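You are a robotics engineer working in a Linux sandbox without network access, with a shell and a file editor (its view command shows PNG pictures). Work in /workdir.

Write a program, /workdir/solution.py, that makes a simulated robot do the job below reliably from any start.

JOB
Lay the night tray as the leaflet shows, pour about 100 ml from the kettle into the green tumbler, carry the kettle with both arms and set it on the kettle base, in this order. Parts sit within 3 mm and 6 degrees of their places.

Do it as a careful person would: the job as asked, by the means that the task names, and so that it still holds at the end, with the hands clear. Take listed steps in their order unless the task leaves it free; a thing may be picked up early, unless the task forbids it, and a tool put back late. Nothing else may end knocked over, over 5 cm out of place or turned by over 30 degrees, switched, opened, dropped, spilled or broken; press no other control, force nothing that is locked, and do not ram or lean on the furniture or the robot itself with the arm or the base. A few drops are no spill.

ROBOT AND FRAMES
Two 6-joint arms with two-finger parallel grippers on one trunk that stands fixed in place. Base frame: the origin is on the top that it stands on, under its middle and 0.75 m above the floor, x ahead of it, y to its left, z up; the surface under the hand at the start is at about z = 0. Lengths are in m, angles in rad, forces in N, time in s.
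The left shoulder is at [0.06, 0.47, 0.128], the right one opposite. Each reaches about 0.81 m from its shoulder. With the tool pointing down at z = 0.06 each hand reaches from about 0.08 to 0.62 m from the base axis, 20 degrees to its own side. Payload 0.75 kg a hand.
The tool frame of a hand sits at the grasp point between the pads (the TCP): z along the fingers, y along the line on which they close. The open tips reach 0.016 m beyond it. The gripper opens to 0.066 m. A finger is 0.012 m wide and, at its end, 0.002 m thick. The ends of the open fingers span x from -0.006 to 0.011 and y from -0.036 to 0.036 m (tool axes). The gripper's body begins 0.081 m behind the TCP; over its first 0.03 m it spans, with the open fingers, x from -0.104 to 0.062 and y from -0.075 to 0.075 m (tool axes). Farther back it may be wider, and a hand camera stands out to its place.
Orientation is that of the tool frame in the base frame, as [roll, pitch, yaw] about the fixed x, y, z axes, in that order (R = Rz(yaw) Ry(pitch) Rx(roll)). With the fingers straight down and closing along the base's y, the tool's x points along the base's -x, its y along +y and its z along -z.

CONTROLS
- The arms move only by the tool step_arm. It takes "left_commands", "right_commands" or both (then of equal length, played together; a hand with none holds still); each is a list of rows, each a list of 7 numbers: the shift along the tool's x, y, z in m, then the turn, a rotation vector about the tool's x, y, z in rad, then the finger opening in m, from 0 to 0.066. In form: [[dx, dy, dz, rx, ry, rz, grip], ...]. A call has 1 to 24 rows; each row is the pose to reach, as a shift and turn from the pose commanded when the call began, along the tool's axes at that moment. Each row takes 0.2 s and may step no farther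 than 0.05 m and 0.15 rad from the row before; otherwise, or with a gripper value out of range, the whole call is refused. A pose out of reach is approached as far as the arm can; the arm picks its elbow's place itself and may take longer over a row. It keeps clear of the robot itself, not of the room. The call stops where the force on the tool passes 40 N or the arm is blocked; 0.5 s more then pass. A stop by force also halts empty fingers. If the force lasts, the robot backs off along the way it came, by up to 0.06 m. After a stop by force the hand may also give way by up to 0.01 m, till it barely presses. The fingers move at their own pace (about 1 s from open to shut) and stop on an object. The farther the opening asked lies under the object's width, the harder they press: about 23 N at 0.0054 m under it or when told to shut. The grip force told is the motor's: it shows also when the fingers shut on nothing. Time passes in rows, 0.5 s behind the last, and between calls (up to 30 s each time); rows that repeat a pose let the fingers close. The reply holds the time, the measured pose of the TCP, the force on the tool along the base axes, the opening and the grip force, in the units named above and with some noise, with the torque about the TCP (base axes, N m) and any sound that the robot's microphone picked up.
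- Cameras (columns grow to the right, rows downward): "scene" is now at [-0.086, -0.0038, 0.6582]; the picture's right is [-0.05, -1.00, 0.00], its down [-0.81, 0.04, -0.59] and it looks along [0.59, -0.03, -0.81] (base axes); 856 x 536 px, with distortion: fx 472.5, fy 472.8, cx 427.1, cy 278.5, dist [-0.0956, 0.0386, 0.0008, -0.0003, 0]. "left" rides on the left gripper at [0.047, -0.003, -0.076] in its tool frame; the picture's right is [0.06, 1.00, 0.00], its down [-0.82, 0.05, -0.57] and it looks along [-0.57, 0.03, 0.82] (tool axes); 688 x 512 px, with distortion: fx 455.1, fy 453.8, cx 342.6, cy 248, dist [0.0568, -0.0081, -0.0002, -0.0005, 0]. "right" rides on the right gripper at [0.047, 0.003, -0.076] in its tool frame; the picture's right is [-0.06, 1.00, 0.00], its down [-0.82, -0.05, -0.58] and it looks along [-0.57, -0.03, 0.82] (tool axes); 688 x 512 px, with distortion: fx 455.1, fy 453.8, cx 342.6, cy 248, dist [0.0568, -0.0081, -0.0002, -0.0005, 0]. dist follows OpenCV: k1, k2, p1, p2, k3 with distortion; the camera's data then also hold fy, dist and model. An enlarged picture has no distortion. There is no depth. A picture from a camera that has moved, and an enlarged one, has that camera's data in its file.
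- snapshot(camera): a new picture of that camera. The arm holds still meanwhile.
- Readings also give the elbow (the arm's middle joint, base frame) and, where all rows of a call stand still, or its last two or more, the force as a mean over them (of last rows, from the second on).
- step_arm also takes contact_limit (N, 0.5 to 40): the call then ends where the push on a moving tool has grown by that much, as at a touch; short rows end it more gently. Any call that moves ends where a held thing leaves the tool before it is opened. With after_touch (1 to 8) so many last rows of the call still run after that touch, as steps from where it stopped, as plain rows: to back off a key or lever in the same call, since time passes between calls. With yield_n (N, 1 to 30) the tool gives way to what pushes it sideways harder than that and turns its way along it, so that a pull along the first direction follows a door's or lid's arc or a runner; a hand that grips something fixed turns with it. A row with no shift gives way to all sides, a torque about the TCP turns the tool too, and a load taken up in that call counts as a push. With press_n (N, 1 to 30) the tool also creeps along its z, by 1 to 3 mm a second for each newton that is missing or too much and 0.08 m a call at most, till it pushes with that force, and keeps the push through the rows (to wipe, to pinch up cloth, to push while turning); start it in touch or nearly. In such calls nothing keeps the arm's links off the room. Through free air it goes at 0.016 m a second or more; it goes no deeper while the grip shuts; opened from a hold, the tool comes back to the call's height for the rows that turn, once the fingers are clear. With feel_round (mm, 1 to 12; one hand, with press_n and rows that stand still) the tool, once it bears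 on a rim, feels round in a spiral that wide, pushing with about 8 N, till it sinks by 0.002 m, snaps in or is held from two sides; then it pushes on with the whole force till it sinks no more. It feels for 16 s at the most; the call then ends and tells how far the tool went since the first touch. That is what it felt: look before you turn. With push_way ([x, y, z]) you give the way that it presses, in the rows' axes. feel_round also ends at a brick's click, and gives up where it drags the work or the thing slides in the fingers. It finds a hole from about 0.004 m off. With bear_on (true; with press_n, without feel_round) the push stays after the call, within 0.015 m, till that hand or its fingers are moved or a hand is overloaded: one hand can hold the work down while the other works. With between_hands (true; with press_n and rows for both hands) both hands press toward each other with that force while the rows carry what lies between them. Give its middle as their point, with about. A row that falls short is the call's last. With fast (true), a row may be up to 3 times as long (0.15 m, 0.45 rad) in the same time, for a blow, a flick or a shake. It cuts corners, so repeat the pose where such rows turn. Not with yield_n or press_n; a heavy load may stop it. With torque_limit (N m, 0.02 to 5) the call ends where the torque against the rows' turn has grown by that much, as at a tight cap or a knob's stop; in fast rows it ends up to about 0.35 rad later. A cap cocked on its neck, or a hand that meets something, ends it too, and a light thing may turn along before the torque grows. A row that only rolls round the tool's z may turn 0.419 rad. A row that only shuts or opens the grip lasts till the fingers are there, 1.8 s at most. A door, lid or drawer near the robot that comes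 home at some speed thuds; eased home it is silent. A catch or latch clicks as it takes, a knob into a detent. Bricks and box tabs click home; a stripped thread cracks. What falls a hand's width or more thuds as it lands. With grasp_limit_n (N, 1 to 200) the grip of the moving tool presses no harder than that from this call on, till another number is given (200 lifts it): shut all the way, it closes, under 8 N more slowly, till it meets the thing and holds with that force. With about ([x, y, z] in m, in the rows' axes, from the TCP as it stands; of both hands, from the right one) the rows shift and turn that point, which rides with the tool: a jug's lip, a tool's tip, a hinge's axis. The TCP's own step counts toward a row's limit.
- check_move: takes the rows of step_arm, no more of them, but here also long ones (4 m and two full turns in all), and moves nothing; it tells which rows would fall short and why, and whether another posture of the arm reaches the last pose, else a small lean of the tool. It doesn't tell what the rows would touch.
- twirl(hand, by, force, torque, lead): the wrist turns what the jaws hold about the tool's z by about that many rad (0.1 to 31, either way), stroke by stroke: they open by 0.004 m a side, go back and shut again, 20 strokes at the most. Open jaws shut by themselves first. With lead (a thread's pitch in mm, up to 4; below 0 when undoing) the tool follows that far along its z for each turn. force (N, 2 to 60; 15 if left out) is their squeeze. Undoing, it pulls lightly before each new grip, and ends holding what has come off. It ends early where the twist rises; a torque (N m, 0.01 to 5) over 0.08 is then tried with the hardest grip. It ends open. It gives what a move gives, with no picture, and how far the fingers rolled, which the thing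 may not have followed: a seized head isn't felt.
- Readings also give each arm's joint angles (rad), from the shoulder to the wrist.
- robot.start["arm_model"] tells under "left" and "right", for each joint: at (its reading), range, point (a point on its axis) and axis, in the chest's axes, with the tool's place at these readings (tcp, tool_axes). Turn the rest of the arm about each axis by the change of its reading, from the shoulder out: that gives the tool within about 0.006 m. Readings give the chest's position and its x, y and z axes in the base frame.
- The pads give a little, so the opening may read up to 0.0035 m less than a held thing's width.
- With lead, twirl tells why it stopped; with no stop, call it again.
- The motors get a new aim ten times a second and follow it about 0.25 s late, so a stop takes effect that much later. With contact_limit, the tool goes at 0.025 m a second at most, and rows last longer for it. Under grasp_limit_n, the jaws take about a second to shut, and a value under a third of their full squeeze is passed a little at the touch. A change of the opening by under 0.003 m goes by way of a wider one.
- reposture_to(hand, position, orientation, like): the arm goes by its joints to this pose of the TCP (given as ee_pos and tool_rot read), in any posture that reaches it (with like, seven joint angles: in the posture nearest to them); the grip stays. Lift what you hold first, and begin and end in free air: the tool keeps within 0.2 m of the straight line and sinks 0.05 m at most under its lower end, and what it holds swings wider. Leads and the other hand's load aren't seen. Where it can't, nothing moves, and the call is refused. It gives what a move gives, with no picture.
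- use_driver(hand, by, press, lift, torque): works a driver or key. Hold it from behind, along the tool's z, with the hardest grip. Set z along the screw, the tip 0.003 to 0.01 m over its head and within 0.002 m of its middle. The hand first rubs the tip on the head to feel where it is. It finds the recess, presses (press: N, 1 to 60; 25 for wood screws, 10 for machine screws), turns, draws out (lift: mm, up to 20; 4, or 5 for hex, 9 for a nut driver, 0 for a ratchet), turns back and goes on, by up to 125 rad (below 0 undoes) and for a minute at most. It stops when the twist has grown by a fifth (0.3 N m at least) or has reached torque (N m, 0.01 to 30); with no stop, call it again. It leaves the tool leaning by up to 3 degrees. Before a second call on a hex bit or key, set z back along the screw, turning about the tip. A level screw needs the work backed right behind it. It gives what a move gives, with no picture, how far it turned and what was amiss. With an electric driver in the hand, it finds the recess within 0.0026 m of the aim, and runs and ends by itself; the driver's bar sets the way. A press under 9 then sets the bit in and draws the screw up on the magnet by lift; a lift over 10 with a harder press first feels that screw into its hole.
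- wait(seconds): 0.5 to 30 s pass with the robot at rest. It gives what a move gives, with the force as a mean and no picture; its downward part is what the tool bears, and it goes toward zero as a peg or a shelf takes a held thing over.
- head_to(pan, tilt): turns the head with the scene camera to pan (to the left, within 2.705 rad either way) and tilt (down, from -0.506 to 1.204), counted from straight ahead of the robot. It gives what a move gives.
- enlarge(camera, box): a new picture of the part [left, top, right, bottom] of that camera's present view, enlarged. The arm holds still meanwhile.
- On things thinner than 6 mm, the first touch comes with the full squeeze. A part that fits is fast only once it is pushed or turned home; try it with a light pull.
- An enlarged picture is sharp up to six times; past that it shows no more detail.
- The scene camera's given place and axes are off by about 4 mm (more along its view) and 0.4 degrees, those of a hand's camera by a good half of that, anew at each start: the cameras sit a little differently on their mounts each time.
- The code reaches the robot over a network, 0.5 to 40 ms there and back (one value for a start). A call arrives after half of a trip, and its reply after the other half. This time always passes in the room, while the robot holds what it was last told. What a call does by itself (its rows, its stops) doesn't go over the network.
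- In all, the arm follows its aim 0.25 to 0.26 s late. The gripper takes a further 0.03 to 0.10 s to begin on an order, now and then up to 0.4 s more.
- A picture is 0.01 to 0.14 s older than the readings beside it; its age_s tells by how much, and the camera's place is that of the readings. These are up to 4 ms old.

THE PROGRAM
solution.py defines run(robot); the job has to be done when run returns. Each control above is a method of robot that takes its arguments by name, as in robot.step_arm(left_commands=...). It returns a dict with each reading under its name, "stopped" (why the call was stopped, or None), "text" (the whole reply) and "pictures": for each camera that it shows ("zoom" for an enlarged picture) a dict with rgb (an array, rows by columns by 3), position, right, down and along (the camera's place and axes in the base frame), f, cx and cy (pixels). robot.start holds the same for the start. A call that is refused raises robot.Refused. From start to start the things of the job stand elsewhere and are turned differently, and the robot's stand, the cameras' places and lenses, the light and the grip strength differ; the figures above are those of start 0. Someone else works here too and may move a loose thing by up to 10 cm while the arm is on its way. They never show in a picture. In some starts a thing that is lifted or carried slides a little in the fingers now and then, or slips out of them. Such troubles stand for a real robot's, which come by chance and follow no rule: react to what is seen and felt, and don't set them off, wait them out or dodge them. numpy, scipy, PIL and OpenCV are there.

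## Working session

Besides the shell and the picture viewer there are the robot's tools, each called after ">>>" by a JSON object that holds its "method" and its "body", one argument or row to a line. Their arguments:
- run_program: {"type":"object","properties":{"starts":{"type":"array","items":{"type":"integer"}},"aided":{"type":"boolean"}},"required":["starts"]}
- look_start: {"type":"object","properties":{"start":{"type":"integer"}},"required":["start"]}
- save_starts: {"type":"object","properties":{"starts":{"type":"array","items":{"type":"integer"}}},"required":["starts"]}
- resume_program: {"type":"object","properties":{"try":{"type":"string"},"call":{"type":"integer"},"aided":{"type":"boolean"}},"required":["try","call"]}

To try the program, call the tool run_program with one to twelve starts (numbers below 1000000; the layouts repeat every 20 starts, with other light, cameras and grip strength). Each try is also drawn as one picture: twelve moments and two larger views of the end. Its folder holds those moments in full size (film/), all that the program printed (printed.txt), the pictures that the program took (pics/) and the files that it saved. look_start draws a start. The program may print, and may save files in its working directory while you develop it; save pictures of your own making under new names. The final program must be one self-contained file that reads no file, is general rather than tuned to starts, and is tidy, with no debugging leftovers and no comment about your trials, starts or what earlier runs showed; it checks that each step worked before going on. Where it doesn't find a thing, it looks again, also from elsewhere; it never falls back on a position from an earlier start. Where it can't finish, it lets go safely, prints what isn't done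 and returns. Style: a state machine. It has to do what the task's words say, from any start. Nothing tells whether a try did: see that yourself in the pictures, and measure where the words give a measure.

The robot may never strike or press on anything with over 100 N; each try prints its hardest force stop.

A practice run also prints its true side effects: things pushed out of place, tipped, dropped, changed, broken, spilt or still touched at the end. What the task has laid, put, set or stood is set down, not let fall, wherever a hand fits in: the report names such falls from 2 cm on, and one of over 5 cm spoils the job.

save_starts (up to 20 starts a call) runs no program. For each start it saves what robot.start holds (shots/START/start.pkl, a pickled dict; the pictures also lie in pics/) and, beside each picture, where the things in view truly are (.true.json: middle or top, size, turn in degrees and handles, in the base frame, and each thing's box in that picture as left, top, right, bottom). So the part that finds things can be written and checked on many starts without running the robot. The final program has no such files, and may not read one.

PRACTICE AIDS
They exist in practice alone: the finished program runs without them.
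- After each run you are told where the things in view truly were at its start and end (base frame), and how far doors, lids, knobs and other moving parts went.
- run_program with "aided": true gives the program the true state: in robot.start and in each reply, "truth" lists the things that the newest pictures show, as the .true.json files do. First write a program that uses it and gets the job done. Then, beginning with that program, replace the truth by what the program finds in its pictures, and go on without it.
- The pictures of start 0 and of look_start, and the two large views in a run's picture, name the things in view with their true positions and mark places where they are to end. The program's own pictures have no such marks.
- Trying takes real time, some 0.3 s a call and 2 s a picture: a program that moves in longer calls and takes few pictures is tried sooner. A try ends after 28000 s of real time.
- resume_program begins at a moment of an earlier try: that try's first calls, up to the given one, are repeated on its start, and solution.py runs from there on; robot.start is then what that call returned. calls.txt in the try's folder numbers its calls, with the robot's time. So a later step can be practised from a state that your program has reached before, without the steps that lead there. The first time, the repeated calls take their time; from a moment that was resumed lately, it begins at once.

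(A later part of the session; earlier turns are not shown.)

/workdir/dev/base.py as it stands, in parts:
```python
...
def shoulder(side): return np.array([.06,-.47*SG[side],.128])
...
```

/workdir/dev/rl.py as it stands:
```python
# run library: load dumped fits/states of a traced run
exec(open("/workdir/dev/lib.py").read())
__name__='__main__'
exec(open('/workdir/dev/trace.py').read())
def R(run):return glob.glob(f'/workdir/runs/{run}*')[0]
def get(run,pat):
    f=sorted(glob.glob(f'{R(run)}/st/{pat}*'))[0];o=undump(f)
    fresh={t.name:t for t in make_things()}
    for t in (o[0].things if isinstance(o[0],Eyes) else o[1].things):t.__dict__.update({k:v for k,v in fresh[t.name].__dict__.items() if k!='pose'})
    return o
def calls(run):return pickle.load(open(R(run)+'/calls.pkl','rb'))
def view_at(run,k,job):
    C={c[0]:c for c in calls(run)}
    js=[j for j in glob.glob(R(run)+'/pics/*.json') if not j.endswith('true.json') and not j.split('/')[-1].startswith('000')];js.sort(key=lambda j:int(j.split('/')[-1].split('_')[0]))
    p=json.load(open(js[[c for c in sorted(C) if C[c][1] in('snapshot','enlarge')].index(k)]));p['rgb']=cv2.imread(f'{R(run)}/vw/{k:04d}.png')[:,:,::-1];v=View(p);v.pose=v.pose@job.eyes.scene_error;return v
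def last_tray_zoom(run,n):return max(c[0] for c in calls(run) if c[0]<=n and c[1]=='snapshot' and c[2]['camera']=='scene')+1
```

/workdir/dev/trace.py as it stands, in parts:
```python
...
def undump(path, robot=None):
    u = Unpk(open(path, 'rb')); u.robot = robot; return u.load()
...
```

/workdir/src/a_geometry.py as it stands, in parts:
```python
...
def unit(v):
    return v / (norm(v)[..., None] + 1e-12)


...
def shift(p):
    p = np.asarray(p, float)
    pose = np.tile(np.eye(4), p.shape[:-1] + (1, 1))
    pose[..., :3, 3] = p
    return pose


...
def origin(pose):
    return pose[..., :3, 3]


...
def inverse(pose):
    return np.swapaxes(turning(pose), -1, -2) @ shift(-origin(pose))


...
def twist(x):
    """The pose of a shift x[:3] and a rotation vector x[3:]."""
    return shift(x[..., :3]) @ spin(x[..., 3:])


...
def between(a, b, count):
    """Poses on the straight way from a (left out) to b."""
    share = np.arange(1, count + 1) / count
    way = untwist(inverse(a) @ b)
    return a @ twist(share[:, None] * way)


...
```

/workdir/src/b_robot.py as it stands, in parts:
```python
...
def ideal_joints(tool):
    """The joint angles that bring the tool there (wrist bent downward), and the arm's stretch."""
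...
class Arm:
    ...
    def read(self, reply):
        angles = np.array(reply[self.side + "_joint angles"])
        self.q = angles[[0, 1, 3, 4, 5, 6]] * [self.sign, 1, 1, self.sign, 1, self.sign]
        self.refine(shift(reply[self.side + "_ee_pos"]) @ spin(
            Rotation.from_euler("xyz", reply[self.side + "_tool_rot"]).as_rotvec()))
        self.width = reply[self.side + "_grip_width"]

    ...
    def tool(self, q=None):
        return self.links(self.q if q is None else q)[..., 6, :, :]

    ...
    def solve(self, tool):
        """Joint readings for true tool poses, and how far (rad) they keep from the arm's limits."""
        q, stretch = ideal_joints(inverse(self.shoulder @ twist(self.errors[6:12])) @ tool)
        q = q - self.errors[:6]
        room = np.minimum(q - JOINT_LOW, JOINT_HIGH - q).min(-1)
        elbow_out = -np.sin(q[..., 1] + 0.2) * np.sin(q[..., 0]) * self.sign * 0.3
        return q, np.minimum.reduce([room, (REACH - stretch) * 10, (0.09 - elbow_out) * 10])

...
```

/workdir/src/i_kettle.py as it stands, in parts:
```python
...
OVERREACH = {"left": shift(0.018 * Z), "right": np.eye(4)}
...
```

>>> {"method": "run_program", "body": {
  "starts": [131,106],
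  "aided": true
}}

```text
start 131: the program ran to its end; ended at 288 s after 192 calls; force stops 0; side effects: none; picture: runs/025_start131/film.png
truly, at the start (base frame, m): bamboo night tray middle [0.22, 0.145, 0.008], turned -5.0 degrees; green tumbler middle [0.436, -0.135, 0.027], turned -78.0 degrees; camomile tin middle [0.267, -0.124, 0.039], turned -123.0 degrees; mini honey jar middle [0.153, -0.194, 0.023], turned 107.0 degrees; card holder middle [0.172, -0.123, 0.02], turned 174.0 degrees; good night card middle [0.305, -0.32, 0.038], turned -90.0 degrees; kettle middle [0.482, 0.158, 0.108], turned -93.0 degrees; kettle base middle [0.483, 0.185, 0.012], turned -93.0 degrees; kettle lid middle [0.484, 0.186, 0.192], turned to -0.0 degrees (shut 0.0, open 80.0); kettle switch middle [0.478, 0.084, 0.197], turned to 0.0 degrees (shut 0.0, open 14.0); mug middle [0.26, -0.545, 0.043], turned -125.0 degrees; night tray leaflet middle [0.512, -0.375, 0.133], turned -90.0 degrees; mug middle [0.3, -0.685, 0.043], turned -140.0 degrees; lid middle [0.535, -0.72, 0.21], turned -80.0 degrees; sugar pot middle [0.425, -0.645, 0.021], turned -90.0 degrees; glass middle [0.405, 0.344, 0.05], turned -70.0 degrees
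truly, at the end (base frame, m): bamboo night tray middle [0.22, 0.145, 0.008], turned -5.0 degrees; green tumbler middle [0.436, -0.135, 0.027], turned -78.0 degrees; camomile tin middle [0.267, -0.124, 0.039], turned -123.0 degrees; mini honey jar middle [0.153, -0.194, 0.023], turned 107.0 degrees; card holder middle [0.172, -0.123, 0.02], turned 174.0 degrees; good night card middle [0.305, -0.32, 0.038], turned -90.0 degrees; kettle middle [0.481, 0.156, 0.108], turned -94.0 degrees; kettle base middle [0.484, 0.186, 0.012], turned -93.0 degrees; spray trigger middle [0.463, 0.478, 0.167], turned to -0.0 degrees (shut 0.0, open 20.0); mug middle [0.26, -0.545, 0.043], turned -125.0 degrees; coiled cord middle [0.423, 0.641, 0.264]; glass middle [0.405, 0.344, 0.05], turned -70.0 degrees; kettle lid middle [0.483, 0.184, 0.192], turned to -0.0 degrees (shut 0.0, open 80.0); night board middle [0.265, -0.235, 0.011], turned -90.0 degrees; spray bottle middle [0.44, 0.474, 0.103], turned -170.0 degrees; night tray leaflet middle [0.512, -0.375, 0.133], turned -90.0 degrees
truly, parts that move: kettle lid turns from 0 (shut) to 80 (open) degrees: -0 at the start, -0 to -0 on the way, -0 at the end; kettle switch turns from 0 (shut) to 14 (open) degrees: 0 at the start, 0 to 0 on the way, 0 at the end; spray trigger turns from 0 (shut) to 20 (open) degrees: -0 at the start, -0 to -0 on the way, -0 at the end; kettle socket switch turns from 0 (shut) to 14 (open) degrees: 14 at the start, 14 to 14 on the way, 14 at the end
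after look_again State.REACH [-0.   0.  -0.2]mm [ -0.1   0.  180. ]deg 2.6279771866155928
home False aim [1.  0.7 1.3] next [-1.6 -0.3  1.3]
home True aim [-1.6 -0.3  1.3] next [-2.5 -0.3  1.3]

start 106: the program ran to its end; ended at 267 s after 194 calls; force stops 0; side effects: none; picture: runs/025_start106/film.png
truly, at the start (base frame, m): bamboo night tray middle [0.264, 0.123, 0.008], turned -89.0 degrees; green tumbler middle [0.092, 0.093, 0.055], turned -42.0 degrees; camomile tin middle [0.201, -0.128, 0.039], turned 162.0 degrees; mini honey jar middle [0.242, -0.058, 0.031], turned -66.0 degrees; card holder middle [0.444, -0.052, 0.015], turned -43.0 degrees; good night card middle [0.305, -0.27, 0.038], turned -90.0 degrees; kettle middle [0.482, 0.208, 0.108], turned -93.0 degrees; kettle base middle [0.483, 0.235, 0.012], turned -93.0 degrees; kettle lid middle [0.484, 0.236, 0.192], turned to -0.0 degrees (shut 0.0, open 80.0); mug middle [0.26, -0.495, 0.043], turned -125.0 degrees; kettle switch middle [0.478, 0.134, 0.197], turned to 0.0 degrees (shut 0.0, open 14.0); mug middle [0.3, -0.635, 0.043], turned -140.0 degrees; night tray leaflet middle [0.512, -0.325, 0.133], turned -90.0 degrees; sugar pot middle [0.425, -0.595, 0.021], turned -90.0 degrees; still water bottle middle [0.535, -0.67, 0.107], turned -80.0 degrees; teaspoon middle [0.2, -0.695, 0.007], turned 94.0 degrees
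truly, at the end (base frame, m): bamboo night tray middle [0.264, 0.123, 0.008], turned -89.0 degrees; green tumbler middle [0.092, 0.093, 0.055], turned -42.0 degrees; camomile tin middle [0.201, -0.128, 0.039], turned 162.0 degrees; mini honey jar middle [0.242, -0.058, 0.031], turned -66.0 degrees; card holder middle [0.444, -0.052, 0.015], turned -43.0 degrees; good night card middle [0.305, -0.27, 0.038], turned -90.0 degrees; kettle middle [0.485, 0.211, 0.108], turned -95.0 degrees; kettle base middle [0.483, 0.236, 0.012], turned -93.0 degrees; kettle switch middle [0.479, 0.137, 0.197], turned to 0.0 degrees (shut 0.0, open 14.0); kettle cord middle [0.592, 0.106, 0.004]; kettle lid middle [0.488, 0.238, 0.192], turned to -0.0 degrees (shut 0.0, open 80.0); glass middle [0.405, 0.394, 0.05], turned -70.0 degrees; kettle plug middle [0.679, 0.36, 0.07], turned -90.0 degrees; kettle socket switch middle [0.691, 0.399, 0.075], turned to 14.0 degrees (shut 0.0, open 14.0); night board middle [0.265, -0.185, 0.011], turned -90.0 degrees; spray bottle middle [0.475, 0.521, 0.103], turned -168.0 degrees
truly, parts that move: kettle lid turns from 0 (shut) to 80 (open) degrees: -0 at the start, -0 to -0 on the way, -0 at the end; kettle switch turns from 0 (shut) to 14 (open) degrees: 0 at the start, 0 to 0 on the way, 0 at the end; spray trigger turns from 0 (shut) to 20 (open) degrees: -0 at the start, -0 to -0 on the way, -0 at the end; left desk drawer slides from 0 (shut) to 350 (open) mm: 0 at the start, 0 to 0 on the way, 0 at the end; middle desk drawer slides from 0 (shut) to 350 (open) mm: 0 at the start, 0 to 0 on the way, 0 at the end; kettle socket switch turns from 0 (shut) to 14 (open) degrees: 14 at the start, 14 to 14 on the way, 14 at the end
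after look_again State.REACH [ 0.  -0.2 -0.3]mm [-0.1 -0.2  0.1]deg 2.6539263065573877
grasp_kettle: the kettle has not come off its base
steady_kettle: the kettle has slid in the hands
let_go: the right arm cannot reach along that line
let_go: the right arm cannot reach along that line
let_go: the left arm cannot reach along that line
let_go: the left arm cannot reach along that line
let_go: the right arm cannot reach along that line
let_go: the left arm cannot reach along that line
let_go: the left arm cannot reach along that line
let_go: the left arm cannot reach along that line
let_go: the left arm cannot reach along that line
let_go: the left arm cannot reach along that line
let_go: the left arm cannot reach along that line
Not done: carrying the kettle and setting it on its base
give_up: the left arm cannot reach along that line
```

```bash
cd /workdir && cat /tmp/t3.txt | cut -c1-260; awk '/REACH_KETTLE/{p=1} p' runs/025_start106/trace.txt | cut -c1-230 | head -150
```

```text
20|lea 77/75 e3|boa 71/75 e1|tra 82/74 e0|ket 50/35 e4|car 82/60 e1|car  e2|tin 82/82 e6 t13|hon 75/43 e1|tum 76/44 e1 19
21|lea 77/76 e2|boa 71/66 e0|tra 84/75 e0|ket 52/36 e2|car 80/49 e2|car  e1|tin 77/53 e1|hon 77/57 e2|tum 69/52 e2 t89 21
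22|lea 86/81 e1|boa 56/50 e1|tra 84/85 e0|ket 53/34 e2|car 83/52 e1|car  e1|tin 73/53 e1 t11|hon 77/53 e1|tum 78/52 e1 21
23|lea 84/82 e1|boa 58/52 e1|tra 84/85 e0|ket 51/33 e2|car 80/55 e3|car  e2|tin 73/64 e2|hon 69/36 e2 t14|tum 79/49 e1 26
24|lea 75/73 e1|boa 78/84 e0|tra 81/78 e0|ket 50/35 e3|car 80/58 e1|car  e1|tin 69/72 e2 t10|hon 75/64 e0|tum 71/42 e1 29
25|lea 79/73 e2|boa 65/69 e1|tra 85/81 e0|ket 50/34 e3|car 83/58 e1|car  e2|tin 78/65 e1|hon 76/55 e2|tum 82/47 e1 27
26|lea 80/79 e2|boa 61/61 e0|tra 83/81 e0|ket 53/36 e2|car 80/59 e1|car  e1|tin 75/80 e1|hon 76/60 e1|tum 85/42 e0 21
27|lea 74/72 e2|boa 68/68 e2|tra 82/77 e0|ket 49/34 e4|car 82/45 e3|car  e3|tin 82/78 e2|hon 75/55 e3 t10|tum 81/45 e1 t10 24
28|lea 76/74 e2|boa 71/76 e1|tra 84/85 e0|ket 54/35 e2|car 80/54 e3|car  e2|tin 78/71 e2|hon 78/57 e1|tum 72/55 e1 t90 25
30|lea 81/78 e5|boa 69/72 e-1|tra 83/77 e0|ket 52/36 e4|car 78/57 e3 t23|car  e3|tin 84/77 e2|hon 79/60 e1|tum 84/55 e3 23
31|lea 83/83 e4|boa 60/61 e2|tra 80/76 e0|ket 51/34 e2|car 78/34 e1 t10|car  e2|tin 79/71 e1|hon 72/53 e1|tum 67/51 e8 t95 24
32|lea 85/85 e2|boa 66/73 e1|tra 79/71 e0|ket 52/36 e2|car 83/39 e1|car  e1|tin 76/64 e1|hon 78/61 e1|tum 80/40 e0 29
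33|lea 84/83 e3|boa 64/71 e2|tra 85/81 e0|ket 52/35 e2|car 81/67 e2 t9|car  e4|tin 84/80 e1|hon 77/60 e4|tum 72/53 e4 t89 28
35|lea 81/78 e2|boa 54/57 e1|tra 85/87 e0|ket 51/34 e2|car 81/53 e1|car  e1|tin 78/76 e0 t14|hon 74/61 e0|tum 76/46 e1 29
36|lea 84/69 e6|boa 55/50 e3|tra 83/72 e0|ket 49/33 e4|car 84/55 e1|car  e4|tin 62/46 e8 t21|hon 77/54 e2|tum 70/40 e1 26
37|lea 73/72 e2|boa 77/89 e-1|tra 79/70 e0|ket 51/36 e3|car 82/54 e1|car  e1|tin 81/78 e0|hon 73/37 e2 t92|tum 76/35 e1 28
39|lea 78/75 e1|boa 70/70 e-1|tra 82/84 e0|ket 53/34 e1|car 79/53 e2|car  e1|tin 58/38 e2 t89|hon 78/65 e1|tum 81/48 e0 26
  81 REACH_KETTLE card holder clock166 real342 cpu36
  81    pour turn10 [(array([ 73.,   0., 189.]), array([ 0.9,  1.7, -9.8]), np.float64(0.0)), (array([113.,   0.,  80.]), array([-8.9,  2.6, -3.7]), np.float64(-0.9))]
  87    match kettle q0.46 w0.00 seen2166 [1.9 0.3 3. ]mm [ 0.1 -0.7 -0.9]deg
  88    settle 1 calls [ 0.1 -1.5 -1.7] [0.3 0.1 0.3]
  89    settle 1 calls [0.6 0.6 3.1] [-0.4 -0.7 -0.4]
  90    settle 1 calls [ 0.4 -1.4  1. ] [0.4 0.  0.1]
  91    settle 1 calls [ 0.4 -1.7  1.7] [ 0.1  0.  -0.2]
  91 GRASP_KETTLE card holder clock192 real383 cpu39
  93    grip (0.0,) ['37.4 32.1N', '32.5 31.5N']
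  96    match kettle q0.49 w0.00 seen1302 [-1.3 -0.2 -1.6]mm [-1.   0.9  0.5]deg
  97    carry 0.0 felt1.5 t196.0 miss [ 1.  0.  2.  1. -1.  3.] off [ 0.  0.  1.  0. -0.  1.] w [37.0, 32.5] F [-7.  6. -8. -4. -8. -0.] [([0.482, 0.209, 0.108], -92.0, 0)]
  98    carry 0.0 felt2.1 t196.7 miss [-1.  1.  3.  1. -1.  4.] off [-0.  0.  2.  1. -1.  3.] w [37.0, 32.5] F [-8. 10. -9. -1. -5. -4.] [([0.482, 0.209, 0.11], -92.0, 1)]
  99    carry 0.0 felt2.0 t197.4 miss [ 0.  0.  6.  2. -2.  7.] off [ 0.  0.  5.  1. -1.  6.] w [37.0, 32.5] F [ -6.  10. -11.  -0.  -6.  -4.] [([0.481, 0.21, 0.114], -92.0, 1)]
 100    carry 0.0 felt5.6 t198.3 miss [ 3.  8.  1.  2. -2.  5.] off [ 1.  4.  5.  2. -2.  8.] w [40.6, 32.4] F [-6.  6. -6.  2.  1. -6.] [([0.479, 0.212, 0.114], -91.0, 4)]
 101    carry 0.0 felt4.0 t199.3 miss [ 3.  5. -3.  2. -2. -0.] off [ 2.  6.  4.  3. -3.  8.] w [40.4, 31.5] F [-2.  4. -9.  1. -2. -6.] [([0.477, 0.209, 0.12], -90.0, 7)]
 102    carry 0.0 felt3.7 t200.0 miss [ 3.  5. -3.  2. -1. -1.] off [ 4.  8.  3.  4. -3.  7.] w [40.4, 31.5] F [ 9. -6.  0.  6.  4. -7.] [([0.477, 0.209, 0.12], -90.0, 8)]
 105    match kettle q0.32 w0.00 seen1251 [ 7.   9.  -2.9]mm [ 2.6 -2.7 -1.7]deg
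 108    match kettle q0.52 w0.00 seen1207 [ 23.  -12.  -20.6]mm [ -2.2 -10.9   4.4]deg
 108    match kettle q0.52 w0.00 seen1180 [ 23.2 -12.6 -19.7]mm [ -2.2 -10.9   4.7]deg
 108    match kettle q0.50 w0.00 seen1253 [ 18.3  -9.7 -20.6]mm [ -2.4 -10.9   4.6]deg
 108    match kettle q0.51 w0.00 seen1234 [ 21.2 -11.7 -20.8]mm [ -2.5 -10.8   4.7]deg
 108    match kettle q0.50 w0.00 seen1230 [ 23.7 -13.2 -17.6]mm [ -2.2 -10.8   4.3]deg
 108    match kettle q0.44 w0.00 seen1262 [ 24.1 -14.4 -23. ]mm [ -5.5 -13.1   2.8]deg
 108    match kettle q0.50 w0.00 seen1316 [ 18.1  -8.2 -20.3]mm [ -2.3 -10.9   4.6]deg
 108    match kettle q0.51 w0.00 seen1181 [ 22.4  -9.  -17.7]mm [ -1.9 -10.9   1. ]deg
 108    match kettle q0.51 w0.00 seen1210 [ 20.6 -11.6 -20.5]mm [ -2.5 -10.8   5.1]deg
 108    match kettle q0.52 w0.00 seen1189 [ 24.2 -13.  -18.2]mm [ -2.1 -10.8   4.9]deg
 108    match kettle q0.39 w0.00 seen1260 [ 18.4 -19.  -14.5]mm [-2.3 -8.6  9.7]deg
 108    match kettle q0.51 w0.00 seen1177 [ 19.2 -11.4 -20.5]mm [ -2.5 -10.7   5.1]deg
 108    TROUBLE the kettle has not come off its base
 108 RECOVER card holder clock200 real428 cpu42
 108 STEADY_KETTLE card holder clock200 real428 cpu42
 112    match kettle q0.49 w0.00 seen1269 [-2.5 -7.6  1.4]mm [-1.1 -0.1  4.2]deg
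 115    match kettle q0.51 w0.00 seen1181 [  0.1 -10.1   0. ]mm [-1.3 -0.3  4.3]deg
 115    match kettle q0.52 w0.00 seen1171 [  0.1 -11.   -0.1]mm [-1.4 -0.2  4.9]deg
 115    match kettle q0.52 w0.00 seen1171 [  0.1 -11.   -0.1]mm [-1.4 -0.2  4.9]deg
 115    match kettle q0.51 w0.00 seen1178 [  0.4 -11.1   0.1]mm [-1.4 -0.3  4.6]deg
 115    match kettle q0.51 w0.00 seen1199 [-4.1 -8.7  0.9]mm [-1.2 -0.   4.7]deg
 115    match kettle q0.49 w0.00 seen1176 [  4.2 -13.    5. ]mm [-1.   0.   4.7]deg
 115    match kettle q0.51 w0.00 seen1179 [  0.2 -11.2  -0.1]mm [-1.5 -0.2  5. ]deg
 115    match kettle q0.51 w0.00 seen1204 [ -1.7 -10.1   0.2]mm [-1.4 -0.1  5.3]deg
 115    match kettle q0.51 w0.00 seen1194 [ -0.4 -10.2  -0.8]mm [-1.2 -0.1  4.6]deg
 115    match kettle q0.51 w0.00 seen1194 [ -0.4 -10.2  -0.8]mm [-1.2 -0.1  4.6]deg
 115    match kettle q0.50 w0.00 seen1226 [ -1.6 -10.2   0.9]mm [-1.5 -0.3  4.8]deg
 115    match kettle q0.50 w0.00 seen1211 [  0.7 -10.6   0.1]mm [-1.1 -0.   5. ]deg
 116    carry 1.0 felt2.9 t209.3 miss [-0. -3.  1.  1.  1. -0.] off [ 3.  6.  3.  4. -3.  7.] w [40.0, 31.3] F [ -9.  12. -10.   7.   3.  -7.] [([0.48, 0.207, 0.126], -94.0, 4)]
 119    match kettle q0.51 w0.00 seen1189 [ 4.6 -4.  -1.6]mm [-0.3 -0.6  1.2]deg
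 122    match kettle q0.55 w0.00 seen1156 [ 5.1 -7.3 -2.6]mm [-0.8 -0.9  1.3]deg
 122    match kettle q0.55 w0.00 seen1156 [ 5.1 -7.3 -2.6]mm [-0.8 -0.9  1.3]deg
 122    match kettle q0.52 w0.00 seen1159 [ 2.1 -5.5 -3.1]mm [-1.  -0.9  1.8]deg
 122    match kettle q0.51 w0.00 seen1229 [ 2.8 -5.9 -3. ]mm [-1.2 -1.1  2.8]deg
 122    match kettle q0.53 w0.00 seen1169 [ 2.6 -5.8  3.6]mm [-0.6 -0.9  1.5]deg
 122    match kettle q0.54 w0.00 seen1153 [ 5.2 -6.9  0.4]mm [-0.6 -0.9  1.4]deg
 122    match kettle q0.53 w0.00 seen1260 [ 1.8 -2.4 -3.1]mm [-0.8 -0.9  1.5]deg
 122    match kettle q0.53 w0.00 seen1260 [ 1.8 -2.4 -3.1]mm [-0.8 -0.9  1.5]deg
 122    match kettle q0.52 w0.00 seen1173 [ 4.1 -5.3 -0.9]mm [-0.6 -0.9  1.6]deg
 122    match kettle q0.54 w0.00 seen1159 [ 4.9 -5.2 -1.8]mm [-0.7 -0.9  1.3]deg
 122    match kettle q0.52 w0.00 seen1262 [ 1.7 -2.6 -3.1]mm [-0.8 -0.9  1.6]deg
 122    match kettle q0.50 w0.00 seen1233 [-1.5 -2.4 -1.5]mm [-1.  -1.   1.8]deg
 123    TROUBLE the kettle has slid in the hands
 123 RECOVER card holder clock213 real482 cpu47
 123 STEADY_KETTLE card holder clock213 real482 cpu47
 127    match kettle q0.28 w0.00 seen1319 [-10.8   3.3   1.3]mm [ 1.5  3.7 -0.2]deg
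 130    match kettle q0.52 w0.00 seen1140 [ 18.5 -17.2 -16.7]mm [ -3.  -10.3   5.9]deg
 130    match kettle q0.53 w0.00 seen1143 [ 19.  -18.4 -18.5]mm [ -3.5 -10.5   7.2]deg
 130    match kettle q0.51 w0.00 seen1195 [ 14.7 -17.  -16.4]mm [ -3.5 -10.4   7.9]deg
 130    match kettle q0.51 w0.00 seen1148 [ 19.6 -15.7 -16.5]mm [ -2.8 -10.3   4.4]deg
 130    match kettle q0.45 w0.00 seen1284 [ 15.  -19.9 -16. ]mm [ -5.9 -11.9   7.4]deg
 130    match kettle q0.52 w0.00 seen1149 [ 19.3 -16.7 -17.5]mm [ -3.2 -10.5   5.5]deg
 130    match kettle q0.48 w0.00 seen1142 [ 19.8 -15.6 -13.4]mm [ -2.2 -11.2   6.3]deg
 130    match kettle q0.51 w0.00 seen1190 [ 14.7 -16.7 -16.3]mm [ -3.4 -10.4   7.8]deg
 130    match kettle q0.52 w0.00 seen1162 [ 17.6 -17.5 -18.6]mm [ -3.6 -10.5   6.5]deg
 130    match kettle q0.50 w0.00 seen1261 [ 12.6 -14.5 -17.9]mm [ -4.  -10.7   7.9]deg
 130    match kettle q0.43 w0.00 seen1308 [ 15.1 -16.3 -20. ]mm [ -5.6 -12.    5. ]deg
 130    match kettle q0.50 w0.00 seen1151 [ 13.3  -9.1 -15.6]mm [-1.5 -9.4  3. ]deg
 131    carry 2.0 felt5.6 t217.4 miss [-4. -7.  0.  1. -1. -0.] off [ 1.  2.  3.  5. -4.  7.] w [43.0, 30.0] F [ -8.  16. -10.   6.   1.  -7.] [([0.472, 0.211, 0.127], -87.0, 6)]
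 134    match kettle q0.50 w0.00 seen1140 [ 2.1 -9.3  1.5]mm [ 0.5 -0.5  4.2]deg
 137    match kettle q0.54 w0.00 seen1138 [  3.  -13.   -0.4]mm [ 0.1 -0.6  6.7]deg
 137    match kettle q0.54 w0.00 seen1138 [  3.  -13.   -0.4]mm [ 0.1 -0.6  6.7]deg
 137    match kettle q0.55 w0.00 seen1138 [  2.2 -13.4   0.9]mm [ 0.3 -0.6  6.9]deg
 137    match kettle q0.54 w0.00 seen1145 [  3.  -13.1  -0.2]mm [ 0.2 -0.6  6.7]deg
 137    match kettle q0.54 w0.00 seen1139 [  2.3 -13.9   0.9]mm [ 0.  -0.6  7.2]deg
 137    match kettle q0.52 w0.00 seen1229 [ -1.  -13.1   1.2]mm [ 0.1 -0.6  9. ]deg
 137    match kettle q0.51 w0.00 seen1221 [ -0.4 -13.1   0.7]mm [-0.  -0.6  9.1]deg
 137    match kettle q0.54 w0.00 seen1137 [  2.3 -13.7   1. ]mm [ 0.2 -0.6  7.2]deg
 137    match kettle q0.53 w0.00 seen1143 [  2.1 -13.7  -0.2]mm [ 0.1 -0.6  7. ]deg
 137    match kettle q0.53 w0.00 seen1143 [  2.1 -13.7  -0.2]mm [ 0.1 -0.6  7. ]deg
 137    match kettle q0.54 w0.00 seen1141 [  2.1 -13.4   0.9]mm [ 0.2 -0.5  6.9]deg
 137    match kettle q0.54 w0.00 seen1147 [  2.2 -14.1   0.6]mm [ 0.1 -0.6  7.2]deg
 138    carry 2.0 felt2.0 t222.2 miss [-0.  1. -3. -0.  0. -3.] off [ 1.  2.  1.  5. -3.  6.] w [43.0, 30.0] F [-8. 14. -9.  1. -6. -2.] [([0.481, 0.21, 0.132], -91.0, 3)]
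 138 RETURN_KETTLE card holder clock222 real526 cpu52
 139    carry 2.0 felt2.0 t222.9 miss [-0.  1.  0.  0.  0.  0.] off [ 1.  3.  2.  5. -3.  6.] w [43.0, 30.0] F [10. -1.  1.  2. -5. -4.] [([0.481, 0.21, 0.129], -91.0, 3)]
 142    match kettle q0.54 w0.00 seen971 [ 1.7 -1.9  0.2]mm [-0.  -0.4  1. ]deg
 143    carry 0.0 felt1.4 t224.3 miss [-1. -0. -1. -0.  1. -1.] off [ 0.  3.  1.  5. -2.  5.] w [42.9, 30.0] F [ -7.  15.  -8.  -6. -15.  -4.] [([0.487, 0.213, 0.129], -92.0, 2)]
 143 SET_DOWN card holder clock224 real535 cpu52
 144    carry -3.0 felt1.4 t225.2 miss [-1. -0.  1.  0.  0.  1.] off [-0.  3.  2.  5. -2.  6.] w [42.8, 30.0] F [ 11.  -2.   1.  -5. -14.  -3.] [([0.487, 0.213, 0.119], -92.0, 2)]
 147    match kettle q0.55 w0.00 seen893 [ 1.6  0.1 -1.9]mm [-0.4 -0.9 -0.4]deg
 148    carry -3.0 felt0.9 t226.3 miss [ 0. -0.  1.  0.  0.  1.] off [ 0.  3.  2.  5. -2.  6.] w [42.8, 30.0] F [ -5.  11.  -5.  -5. -12.  -4.] [([0.486, 0.214, 0.122], -92.0, 1)]
 151    match kettle q0.60 w0.00 seen881 [-0.9 -2.  -1.8]mm [-0.5 -0.3  2.4]deg
 152    carry -3.0 felt1.5 t227.9 miss [-1. -0.  3. -1. -1.  3.] off [-1.  2.  4.  5. -3.  8.] w [42.8, 30.0] F [11. -3. -1.  8.  3. -8.] [([0.487, 0.214, 0.122], -94.0, 1)]
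 155    match kettle q0.60 w0.00 seen838 [-0.1  0.9  0.6]mm [ 0.  -0.2 -0.6]deg
 156    carry -3.0 felt1.2 t229.0 miss [ 1.  1.  1.  0. -0.  1.] off [ 0.  3.  4.  5. -3.  8.] w [42.8, 30.0] F [-2.  8. -9.  8.  4. -7.] [([0.487, 0.212, 0.123], -94.0, 0)]
 159    match kettle q0.59 w0.00 seen863 [ 0.5 -1.1 -0.3]mm [-0.7 -0.7  1.1]deg
 160    carry -6.0 felt0.7 t230.4 miss [ 0.  0. -2. -1. -0. -2.] off [ 0.  3.  3.  5. -3.  7.] w [42.8, 30.0] F [ 9. -3. -0.  2. -4. -3.] [([0.488, 0.212, 0.117], -95.0, 1)]
 161    carry -8.5 felt0.6 t231.3 miss [ 0.  1. -2. -1.  1. -2.] off [ 0.  3.  3.  4. -3.  7.] w [42.8, 30.0] F [ 8. -2. -0.  0. -6. -3.] [([0.488, 0.211, 0.11], -95.0, 1)]
 162    carry -10.5 felt0.7 t232.1 miss [ 1.  0. -5.  1. -0. -5.] off [ 0.  3.  3.  4. -3.  7.] w [42.8, 30.0] F [ 8. -6.  4. -2. -7. -0.] [([0.487, 0.212, 0.109], -95.0, 1)]
 163    carry -12.0 felt0.8 t232.8 miss [ 1.  0. -8.  1. -0. -8.] off [ 0.  3.  3.  4. -3.  7.] w [42.4, 30.0] F [  6.  -7.   6.  -9. -12.   2.] [([0.486, 0.212, 0.108], -95.0, 0)]
 164    carry -12.5 felt0.5 t233.5 miss [ 2. -1. -9.  1. -0. -9.] off [ 0.  3.  3.  4. -3.  7.] w [42.4, 30.0] F [  8. -11.   7.  -5.  -2.   2.] [([0.486, 0.212, 0.108], -95.0, 1)]
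 167    match kettle q0.56 w0.00 seen865 [-0.   2.5 -0.2]mm [ 0.4  0.1 -1.6]deg
 167 LET_GO card holder clock234 real582 cpu54
 169    grip (0.066,) ['66.0 0.1N', '66.0 0.0N']
 170    TROUBLE the right arm cannot reach along that line
 170 RECOVER card holder clock238 real592 cpu54
 170 LET_GO card holder clock238 real592 cpu54
 172    grip (0.066,) ['66.0 0.0N', '66.0 0.1N']
 173    TROUBLE the right arm cannot reach along that line
 173 RECOVER card holder clock243 real600 cpu54
 173 LET_GO card holder clock243 real600 cpu54
 175    grip (0.066,) ['66.0 0.0N', '66.0 0.0N']
 175    TROUBLE the left arm cannot reach along that line
 175 RECOVER card holder clock245 real604 cpu54
 175 LET_GO card holder clock245 real604 cpu54
 177    grip (0.066,) ['66.0 0.0N', '66.0 0.0N']
 177    TROUBLE the left arm cannot reach along that line
 177 RECOVER card holder clock247 real607 cpu54
 177 LET_GO card holder clock247 real607 cpu54
 179    grip (0.066,) ['66.0 0.0N', '66.0 0.0N']
 180    TROUBLE the right arm cannot reach along that line
 180 RECOVER card holder clock252 real618 cpu54
 180 LET_GO card holder clock252 real618 cpu54
 182    grip (0.066,) ['66.0 0.1N', '66.0 0.1N']
 182    TROUBLE the left arm cannot reach along that line
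 182 RECOVER card holder clock254 real621 cpu54
 182 LET_GO card holder clock254 real621 cpu54
 184    grip (0.066,) ['66.0 0.1N', '66.0 0.2N']
 184    TROUBLE the left arm cannot reach along that line
 184 RECOVER card holder clock256 real626 cpu54
 184 LET_GO card holder clock256 real626 cpu54
 186    grip (0.066,) ['66.0 0.2N', '66.0 0.2N']
 186    TROUBLE the left arm cannot reach along that line
 186 RECOVER card holder clock259 real631 cpu54
 186 LET_GO card holder clock259 real631 cpu54
 188    grip (0.066,) ['66.0 0.1N', '66.0 0.0N']
 188    TROUBLE the left arm cannot reach along that line
 188 RECOVER card holder clock261 real634 cpu54
 188 LET_GO card holder clock261 real634 cpu54
 190    grip (0.066,) ['66.0 0.1N', '66.0 0.0N']
 190    TROUBLE the left arm cannot reach along that line
 190 RECOVER card holder clock263 real638 cpu54
 190 LET_GO card holder clock263 real638 cpu54
```

```bash
cd /workdir && sed -n 170,275p src/b_robot.py
```

```text
        return self.ideal_tool(q + self.trim - GIVE * torque + self.way * (DRAG + DRAG_BY_LOAD * np.abs(torque)))

    def line(self, tool, step, start=None):
        """Joint readings along the straight way to a tool pose, in steps of about this length."""
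        start = self.tool(self.aim) if start is None else start
        way = untwist(inverse(start) @ tool)
        count = max(1, math.ceil(max(norm(way[:3]), 0.2 * norm(way[3:])) / step))
        q, room = self.solve(between(start, tool, count))
        if room.min() < -0.1:
            raise Trouble(f"the {self.side} arm cannot reach along that line")
        return list(q)


class Rig:
    """Moves the arms along lists of joint readings."""

    def __init__(self, robot):
        self.robot = robot
        self.left, self.right = self.arms = Arm("left"), Arm("right")
        self.take(robot.start)
        for arm in self.arms:
            arm.told, arm.aim = arm.reading, arm.q
            arm.mount = inverse(arm.reading) @ camera_pose(robot.start["pictures"][arm.side])

    def take(self, reply):
        self.reply = reply
        for arm in self.arms:
            arm.read(reply)

    def other(self, arm):
        return self.left if arm is self.right else self.right

    def wait(self, seconds):
        self.take(self.robot.wait(seconds=seconds))

    def reposture(self, arm, q):
        """Goes by the joints; afterwards the commanded pose is known exactly."""
        pose = arm.ideal_tool(q)
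        like = np.insert(q * [arm.sign, 1, 1, arm.sign, 1, arm.sign], 2, 0.0)
        self.take(self.robot.reposture_to(
            hand=arm.side, position=origin(pose).tolist(), like=like.tolist(),
            orientation=Rotation.from_matrix(pose[:3, :3]).as_euler("xyz").tolist()))
        arm.told, arm.aim, arm.has_stopped = pose, q, False

    def play(self, paths, **options):
        """Runs {arm: list of joint readings}, one a row; the lists are equally long."""
        arms = list(paths)
        poses = [[arm.told for arm in arms]]
        for step in zip(*paths.values()):
            targets = [arm.command(q) for arm, q in zip(arms, step)]
            ways = untwist(inverse(np.array(poses[-1])) @ np.array(targets))
            count = 1 + int(max(norm(ways[:, :3]).max() / 0.048, norm(ways[:, 3:]).max() / 0.14))
            poses += zip(*(between(a, b, count) for a, b in zip(poses[-1], targets)))
        poses = np.array(poses[1:])
        for part in np.array_split(poses, math.ceil(len(poses) / 24)):
            rows = {}
            for k, arm in enumerate(arms):
                steps = untwist(inverse(arm.told) @ part[:, k])
                rows[arm.side + "_commands"] = np.c_[steps, np.full(len(steps), arm.grip)].tolist()
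                arm.told = part[-1, k]
            self.take(self.robot.step_arm(**rows, **options))
            if self.reply["stopped"] or "out of reach" in self.reply["text"]:
                for arm in arms:
                    arm.told, arm.aim, arm.has_stopped = arm.reading, arm.q, True
                raise Trouble(self.reply["stopped"] or "an arm fell short of its pose")

    def slide(self, arm, tool, step=0.012, **options):
        """Moves the tool straight to a pose."""
        self.play({arm: arm.line(tool, step)}, **options)

    def settle(self, arm, tool, back, tolerance=0.0013):
        """Moves the tool to a pose, and comes anew from a step back until it no longer ends off to one side."""
        for attempt in range(4):
            if attempt:
                self.slide(arm, shift(back) @ tool, 0.006)
            self.slide(arm, tool, 0.003 if norm(origin(arm.tool()) - origin(tool)) < 0.02 else 0.006)
            miss = origin(arm.tool()) - origin(tool)
            short = unit(back) * dot(miss, unit(back))
            arm.trim += 0.6 * (arm.solve(shift(short) @ tool)[0] - arm.q).clip(-0.03, 0.03)
            if norm(miss - short) < tolerance:
                break

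    def swing(self, goals):
        """Moves {arm: joint readings} evenly by the joints, starting and ending gently."""
        span = max(np.abs((q - arm.aim) * [1.6, 1.6, 1.2, 0.8, 0.9, 0.7]).max() for arm, q in goals.items())
        share = np.linspace(0, 1, 3 + int(span / 0.075))[1:]
        share -= 0.12 * np.sin(2 * math.pi * share)
        for arm in goals:
            arm.trim *= 0
        self.play({arm: [arm.aim + s * (q - arm.aim) for s in share] for arm, q in goals.items()})

    def set_grip(self, arms, opening, **options):
        """Moves only the fingers, and waits till they are there."""
        for arm in arms:
            arm.grip = opening
        rows = {arm.side + "_commands": [[0, 0, 0, 0, 0, 0, opening]] * 3 for arm in arms}
        self.take(self.robot.step_arm(**rows, **options))
        for _ in range(4):
            before = [arm.width for arm in arms]
            self.wait(0.5)
            if max(abs(arm.width - width) for arm, width in zip(arms, before)) < 0.0006:
                break
```

```bash
cd /workdir && cat > dev/m6.py <<'E'
exec(open('/workdir/dev/rl.py').read())
np.set_printoptions(precision=2)
for pat in ('s0091_grasp','s0108_steady','s0138_return','s0167_let_go','s0170_let_go','s0173_let_go'):
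    name,job=undump(glob.glob(R('025_start106')+'/st/'+pat+'*')[0]);print(pat)
    for arm in job.rig.arms:
        t=arm.tool(arm.aim);away=-(0.045+OVERREACH[arm.side][2,3])*arm.tool()[:3,2]
        print(' ',arm.side,'q',arm.aim,'tool',origin(t)*1e3,t[:3,2],'stretch',ideal_joints(inverse(arm.shoulder@twist(arm.errors[6:12]))@t)[1].round(3))
        inward=unit((origin(arm.shoulder)-origin(arm.tool()))*[1,1,0])
        for s in (0,.02,.04):
            q,room=arm.solve(between(t,shift(away+s*inward)@t,6));print('     ',s,room,q[-1])
E
python dev/m6.py; python dev/ov.py 2>&1 | tail -3; cat dev/ov.py
```

```text
s0091_grasp
  left q [-0.63  0.44  1.14 -0.01  1.36  0.97] tool [486.94 160.35 176.68] [ 0.16 -0.11 -0.98] stretch 0.54
      0 [0.51 0.48 0.45 0.42 0.38 0.35] [-0.63  0.4   0.98 -0.01  1.55  0.97]
      0.02 [0.54 0.54 0.54 0.53 0.52 0.51] [-0.63  0.32  1.12 -0.01  1.5   0.97]
      0.04 [0.57 0.6  0.62 0.64 0.66 0.68] [-0.63  0.24  1.23 -0.01  1.46  0.97]
  right q [ 0.84  0.88  1.08  1.58  0.36 -1.48] tool [482.27 117.89  82.39] [ 0.32  0.87 -0.38] stretch 0.548
      0 [0.15 0.15 0.16 0.16 0.17 0.17] [ 0.81  0.72  1.33  1.81  0.39 -1.74]
      0.02 [0.15 0.15 0.16 0.17 0.18 0.19] [ 0.8   0.66  1.45  1.94  0.41 -1.89]
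      0.04 [0.15 0.16 0.17 0.18 0.2  0.21] [ 0.8   0.6   1.56  2.05  0.43 -2.  ]
s0108_steady
  left q [-0.61  0.45  1.01 -0.01  1.49  0.97] tool [490.12 168.13 205.67] [ 0.15 -0.09 -0.98] stretch 0.556
      0 [0.34 0.31 0.27 0.23 0.19 0.14] [-0.61  0.46  0.79 -0.01  1.71  0.98]
      0.02 [0.37 0.36 0.35 0.34 0.32 0.3 ] [-0.61  0.36  0.95 -0.01  1.65  0.98]
      0.04 [0.4  0.42 0.44 0.45 0.46 0.46] [-0.61  0.28  1.08 -0.01  1.6   0.98]
  right q [ 0.82  0.84  1.05  1.42  0.4  -1.29] tool [486.35 114.39 116.65] [ 0.31  0.88 -0.37] stretch 0.551
      0 [0.18 0.19 0.19 0.19 0.2  0.2 ] [ 0.79  0.67  1.3   1.62  0.42 -1.53]
      0.02 [0.18 0.18 0.19 0.2  0.2  0.21] [ 0.78  0.61  1.42  1.75  0.43 -1.66]
      0.04 [0.18 0.19 0.19 0.2  0.21 0.22] [ 0.78  0.55  1.53  1.85  0.44 -1.78]
s0138_return
  left q [-0.73  0.57  0.8   0.17  1.63  1.04] tool [484.94 135.63 215.71] [ 0.23  0.05 -0.97] stretch 0.579
      0 [ 0.11  0.08  0.03 -0.01 -0.05 -0.1 ] [-0.76  0.69  0.36  0.19  1.94  1.09]
      0.02 [0.14 0.13 0.12 0.1  0.09 0.07] [-0.76  0.51  0.69  0.18  1.8   1.05]
      0.04 [0.17 0.19 0.2  0.21 0.22 0.23] [-0.77  0.39  0.87  0.18  1.73  1.03]
  right q [ 0.87  0.84  1.18  2.63  0.38 -2.44] tool [490.22 117.85 119.22] [ 0.47  0.87 -0.15] stretch 0.533
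      0 [0.18 0.17 0.16 0.14 0.13 0.12] [ 0.85  0.69  1.45  2.73  0.49 -2.55]
      0.02 [0.18 0.15 0.13 0.11 0.1  0.09] [ 0.85  0.64  1.56  2.76  0.54 -2.6 ]
      0.04 [0.17 0.13 0.11 0.09 0.07 0.06] [ 0.84  0.59  1.66  2.79  0.58 -2.63]
s0167_let_go
  left q [-0.76  0.54  0.97  0.24  1.49  1.06] tool [484.53 135.95 181.78] [ 0.28  0.09 -0.96] stretch 0.561
      0 [0.3  0.27 0.24 0.2  0.17 0.13] [-0.79  0.54  0.77  0.24  1.69  1.09]
      0.02 [0.33 0.33 0.33 0.32 0.31 0.3 ] [-0.8   0.43  0.94  0.24  1.63  1.06]
      0.04 [0.36 0.39 0.41 0.43 0.45 0.46] [-0.8   0.35  1.08  0.24  1.58  1.04]
  right q [ 0.89  0.93  1.18  2.96  0.46 -2.75] tool [491.85 120.58  83.64] [ 0.53  0.84 -0.11] stretch 0.533
      0 [-0.12 -0.12 -0.13 -0.13 -0.14 -0.14] [ 0.88  0.78  1.46  2.99  0.6  -2.79]
      0.02 [-0.12 -0.13 -0.14 -0.15 -0.15 -0.15] [ 0.88  0.73  1.57  3.    0.65 -2.81]
      0.04 [-0.13 -0.14 -0.15 -0.16 -0.16 -0.16] [ 0.87  0.68  1.67  3.01  0.7  -2.82]
s0170_let_go
  left q [-0.79  0.54  0.76  0.24  1.7   1.09] tool [466.48 130.71 241.92] [ 0.27  0.09 -0.96] stretch 0.582
      0 [ 0.08  0.04 -0.01 -0.06 -0.1  -0.15] [-0.82  0.73  0.2   0.28  2.07  1.17]
      0.02 [0.11 0.09 0.07 0.05 0.03 0.  ] [-0.83  0.51  0.6   0.26  1.89  1.1 ]
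      0.04 [0.14 0.15 0.15 0.16 0.16 0.16] [-0.84  0.39  0.8   0.26  1.81  1.07]
  right q [ 0.89  0.93  1.18  2.96  0.46 -2.75] tool [491.85 120.58  83.64] [ 0.53  0.84 -0.11] stretch 0.533
      0 [-0.12 -0.12 -0.13 -0.13 -0.14 -0.14] [ 0.88  0.78  1.46  2.99  0.6  -2.79]
      0.02 [-0.12 -0.13 -0.14 -0.15 -0.15 -0.16] [ 0.88  0.73  1.57  3.01  0.65 -2.81]
      0.04 [-0.13 -0.14 -0.15 -0.16 -0.16 -0.17] [ 0.88  0.68  1.67  3.02  0.7  -2.83]
s0173_let_go
  left q [-0.83  0.51  0.6   0.26  1.89  1.1 ] tool [433.63 137.78 302.92] [ 0.28  0.09 -0.96] stretch 0.594
      0 [-0.05 -0.1  -0.16 -0.22 -0.28 -0.34] [-0.87  0.63  0.2   0.31  2.17  1.17]
      0.02 [-0.02 -0.05 -0.09 -0.12 -0.16 -0.19] [-0.87  0.61  0.2   0.32  2.2   1.17]
      0.04 [ 0.   -0.   -0.01 -0.02 -0.04 -0.05] [-0.88  0.44  0.49  0.29  2.08  1.12]
  right q [ 0.89  0.93  1.18  2.96  0.46 -2.75] tool [491.85 120.58  83.64] [ 0.53  0.84 -0.11] stretch 0.533
      0 [-0.12 -0.12 -0.13 -0.13 -0.14 -0.14] [ 0.88  0.78  1.46  2.99  0.6  -2.79]
      0.02 [-0.12 -0.13 -0.14 -0.15 -0.15 -0.16] [ 0.88  0.73  1.57  3.01  0.65 -2.81]
      0.04 [-0.13 -0.14 -0.15 -0.16 -0.16 -0.17] [ 0.88  0.68  1.67  3.02  0.7  -2.83]
    run=glob.glob(f'/workdir/runs/{sys.argv[1]}*')[0];cols=int(sys.argv[2]);W=int(sys.argv[3]);fs=[]
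                                   ~~~~~~~~^^^
IndexError: list index out of range
# ov.py run cols width pattern...  -> v/a.png
import sys,glob,cv2,numpy as np
run=glob.glob(f'/workdir/runs/{sys.argv[1]}*')[0];cols=int(sys.argv[2]);W=int(sys.argv[3]);fs=[]
for p in sys.argv[4:]:
    fs+=sorted(glob.glob(f'{run}/vw/{p[1:].zfill(4)}*.png')) if p[0]=='p' else sorted(glob.glob(f'{run}/film/{p[1:]}*.png')) if p[0]=='f' else sorted(glob.glob(f'{run}/ov/{p.zfill(4) if p.isdigit() else p}*.jpg'))
ims=[cv2.imread(f) for f in fs]
ims=[cv2.resize(i,(W,int(i.shape[0]*W/i.shape[1])),interpolation=cv2.INTER_AREA) for i in ims];H=max(i.shape[0] for i in ims)
ims=[np.pad(i,((0,H-i.shape[0]),(0,0),(0,0))) for i in ims]
while len(ims)%cols:ims.append(ims[0]*0)
cv2.imwrite('/workdir/v/a.png',np.vstack([np.hstack(ims[i:i+cols]) for i in range(0,len(ims),cols)]));print([f.split('/')[-1] for f in fs])
```

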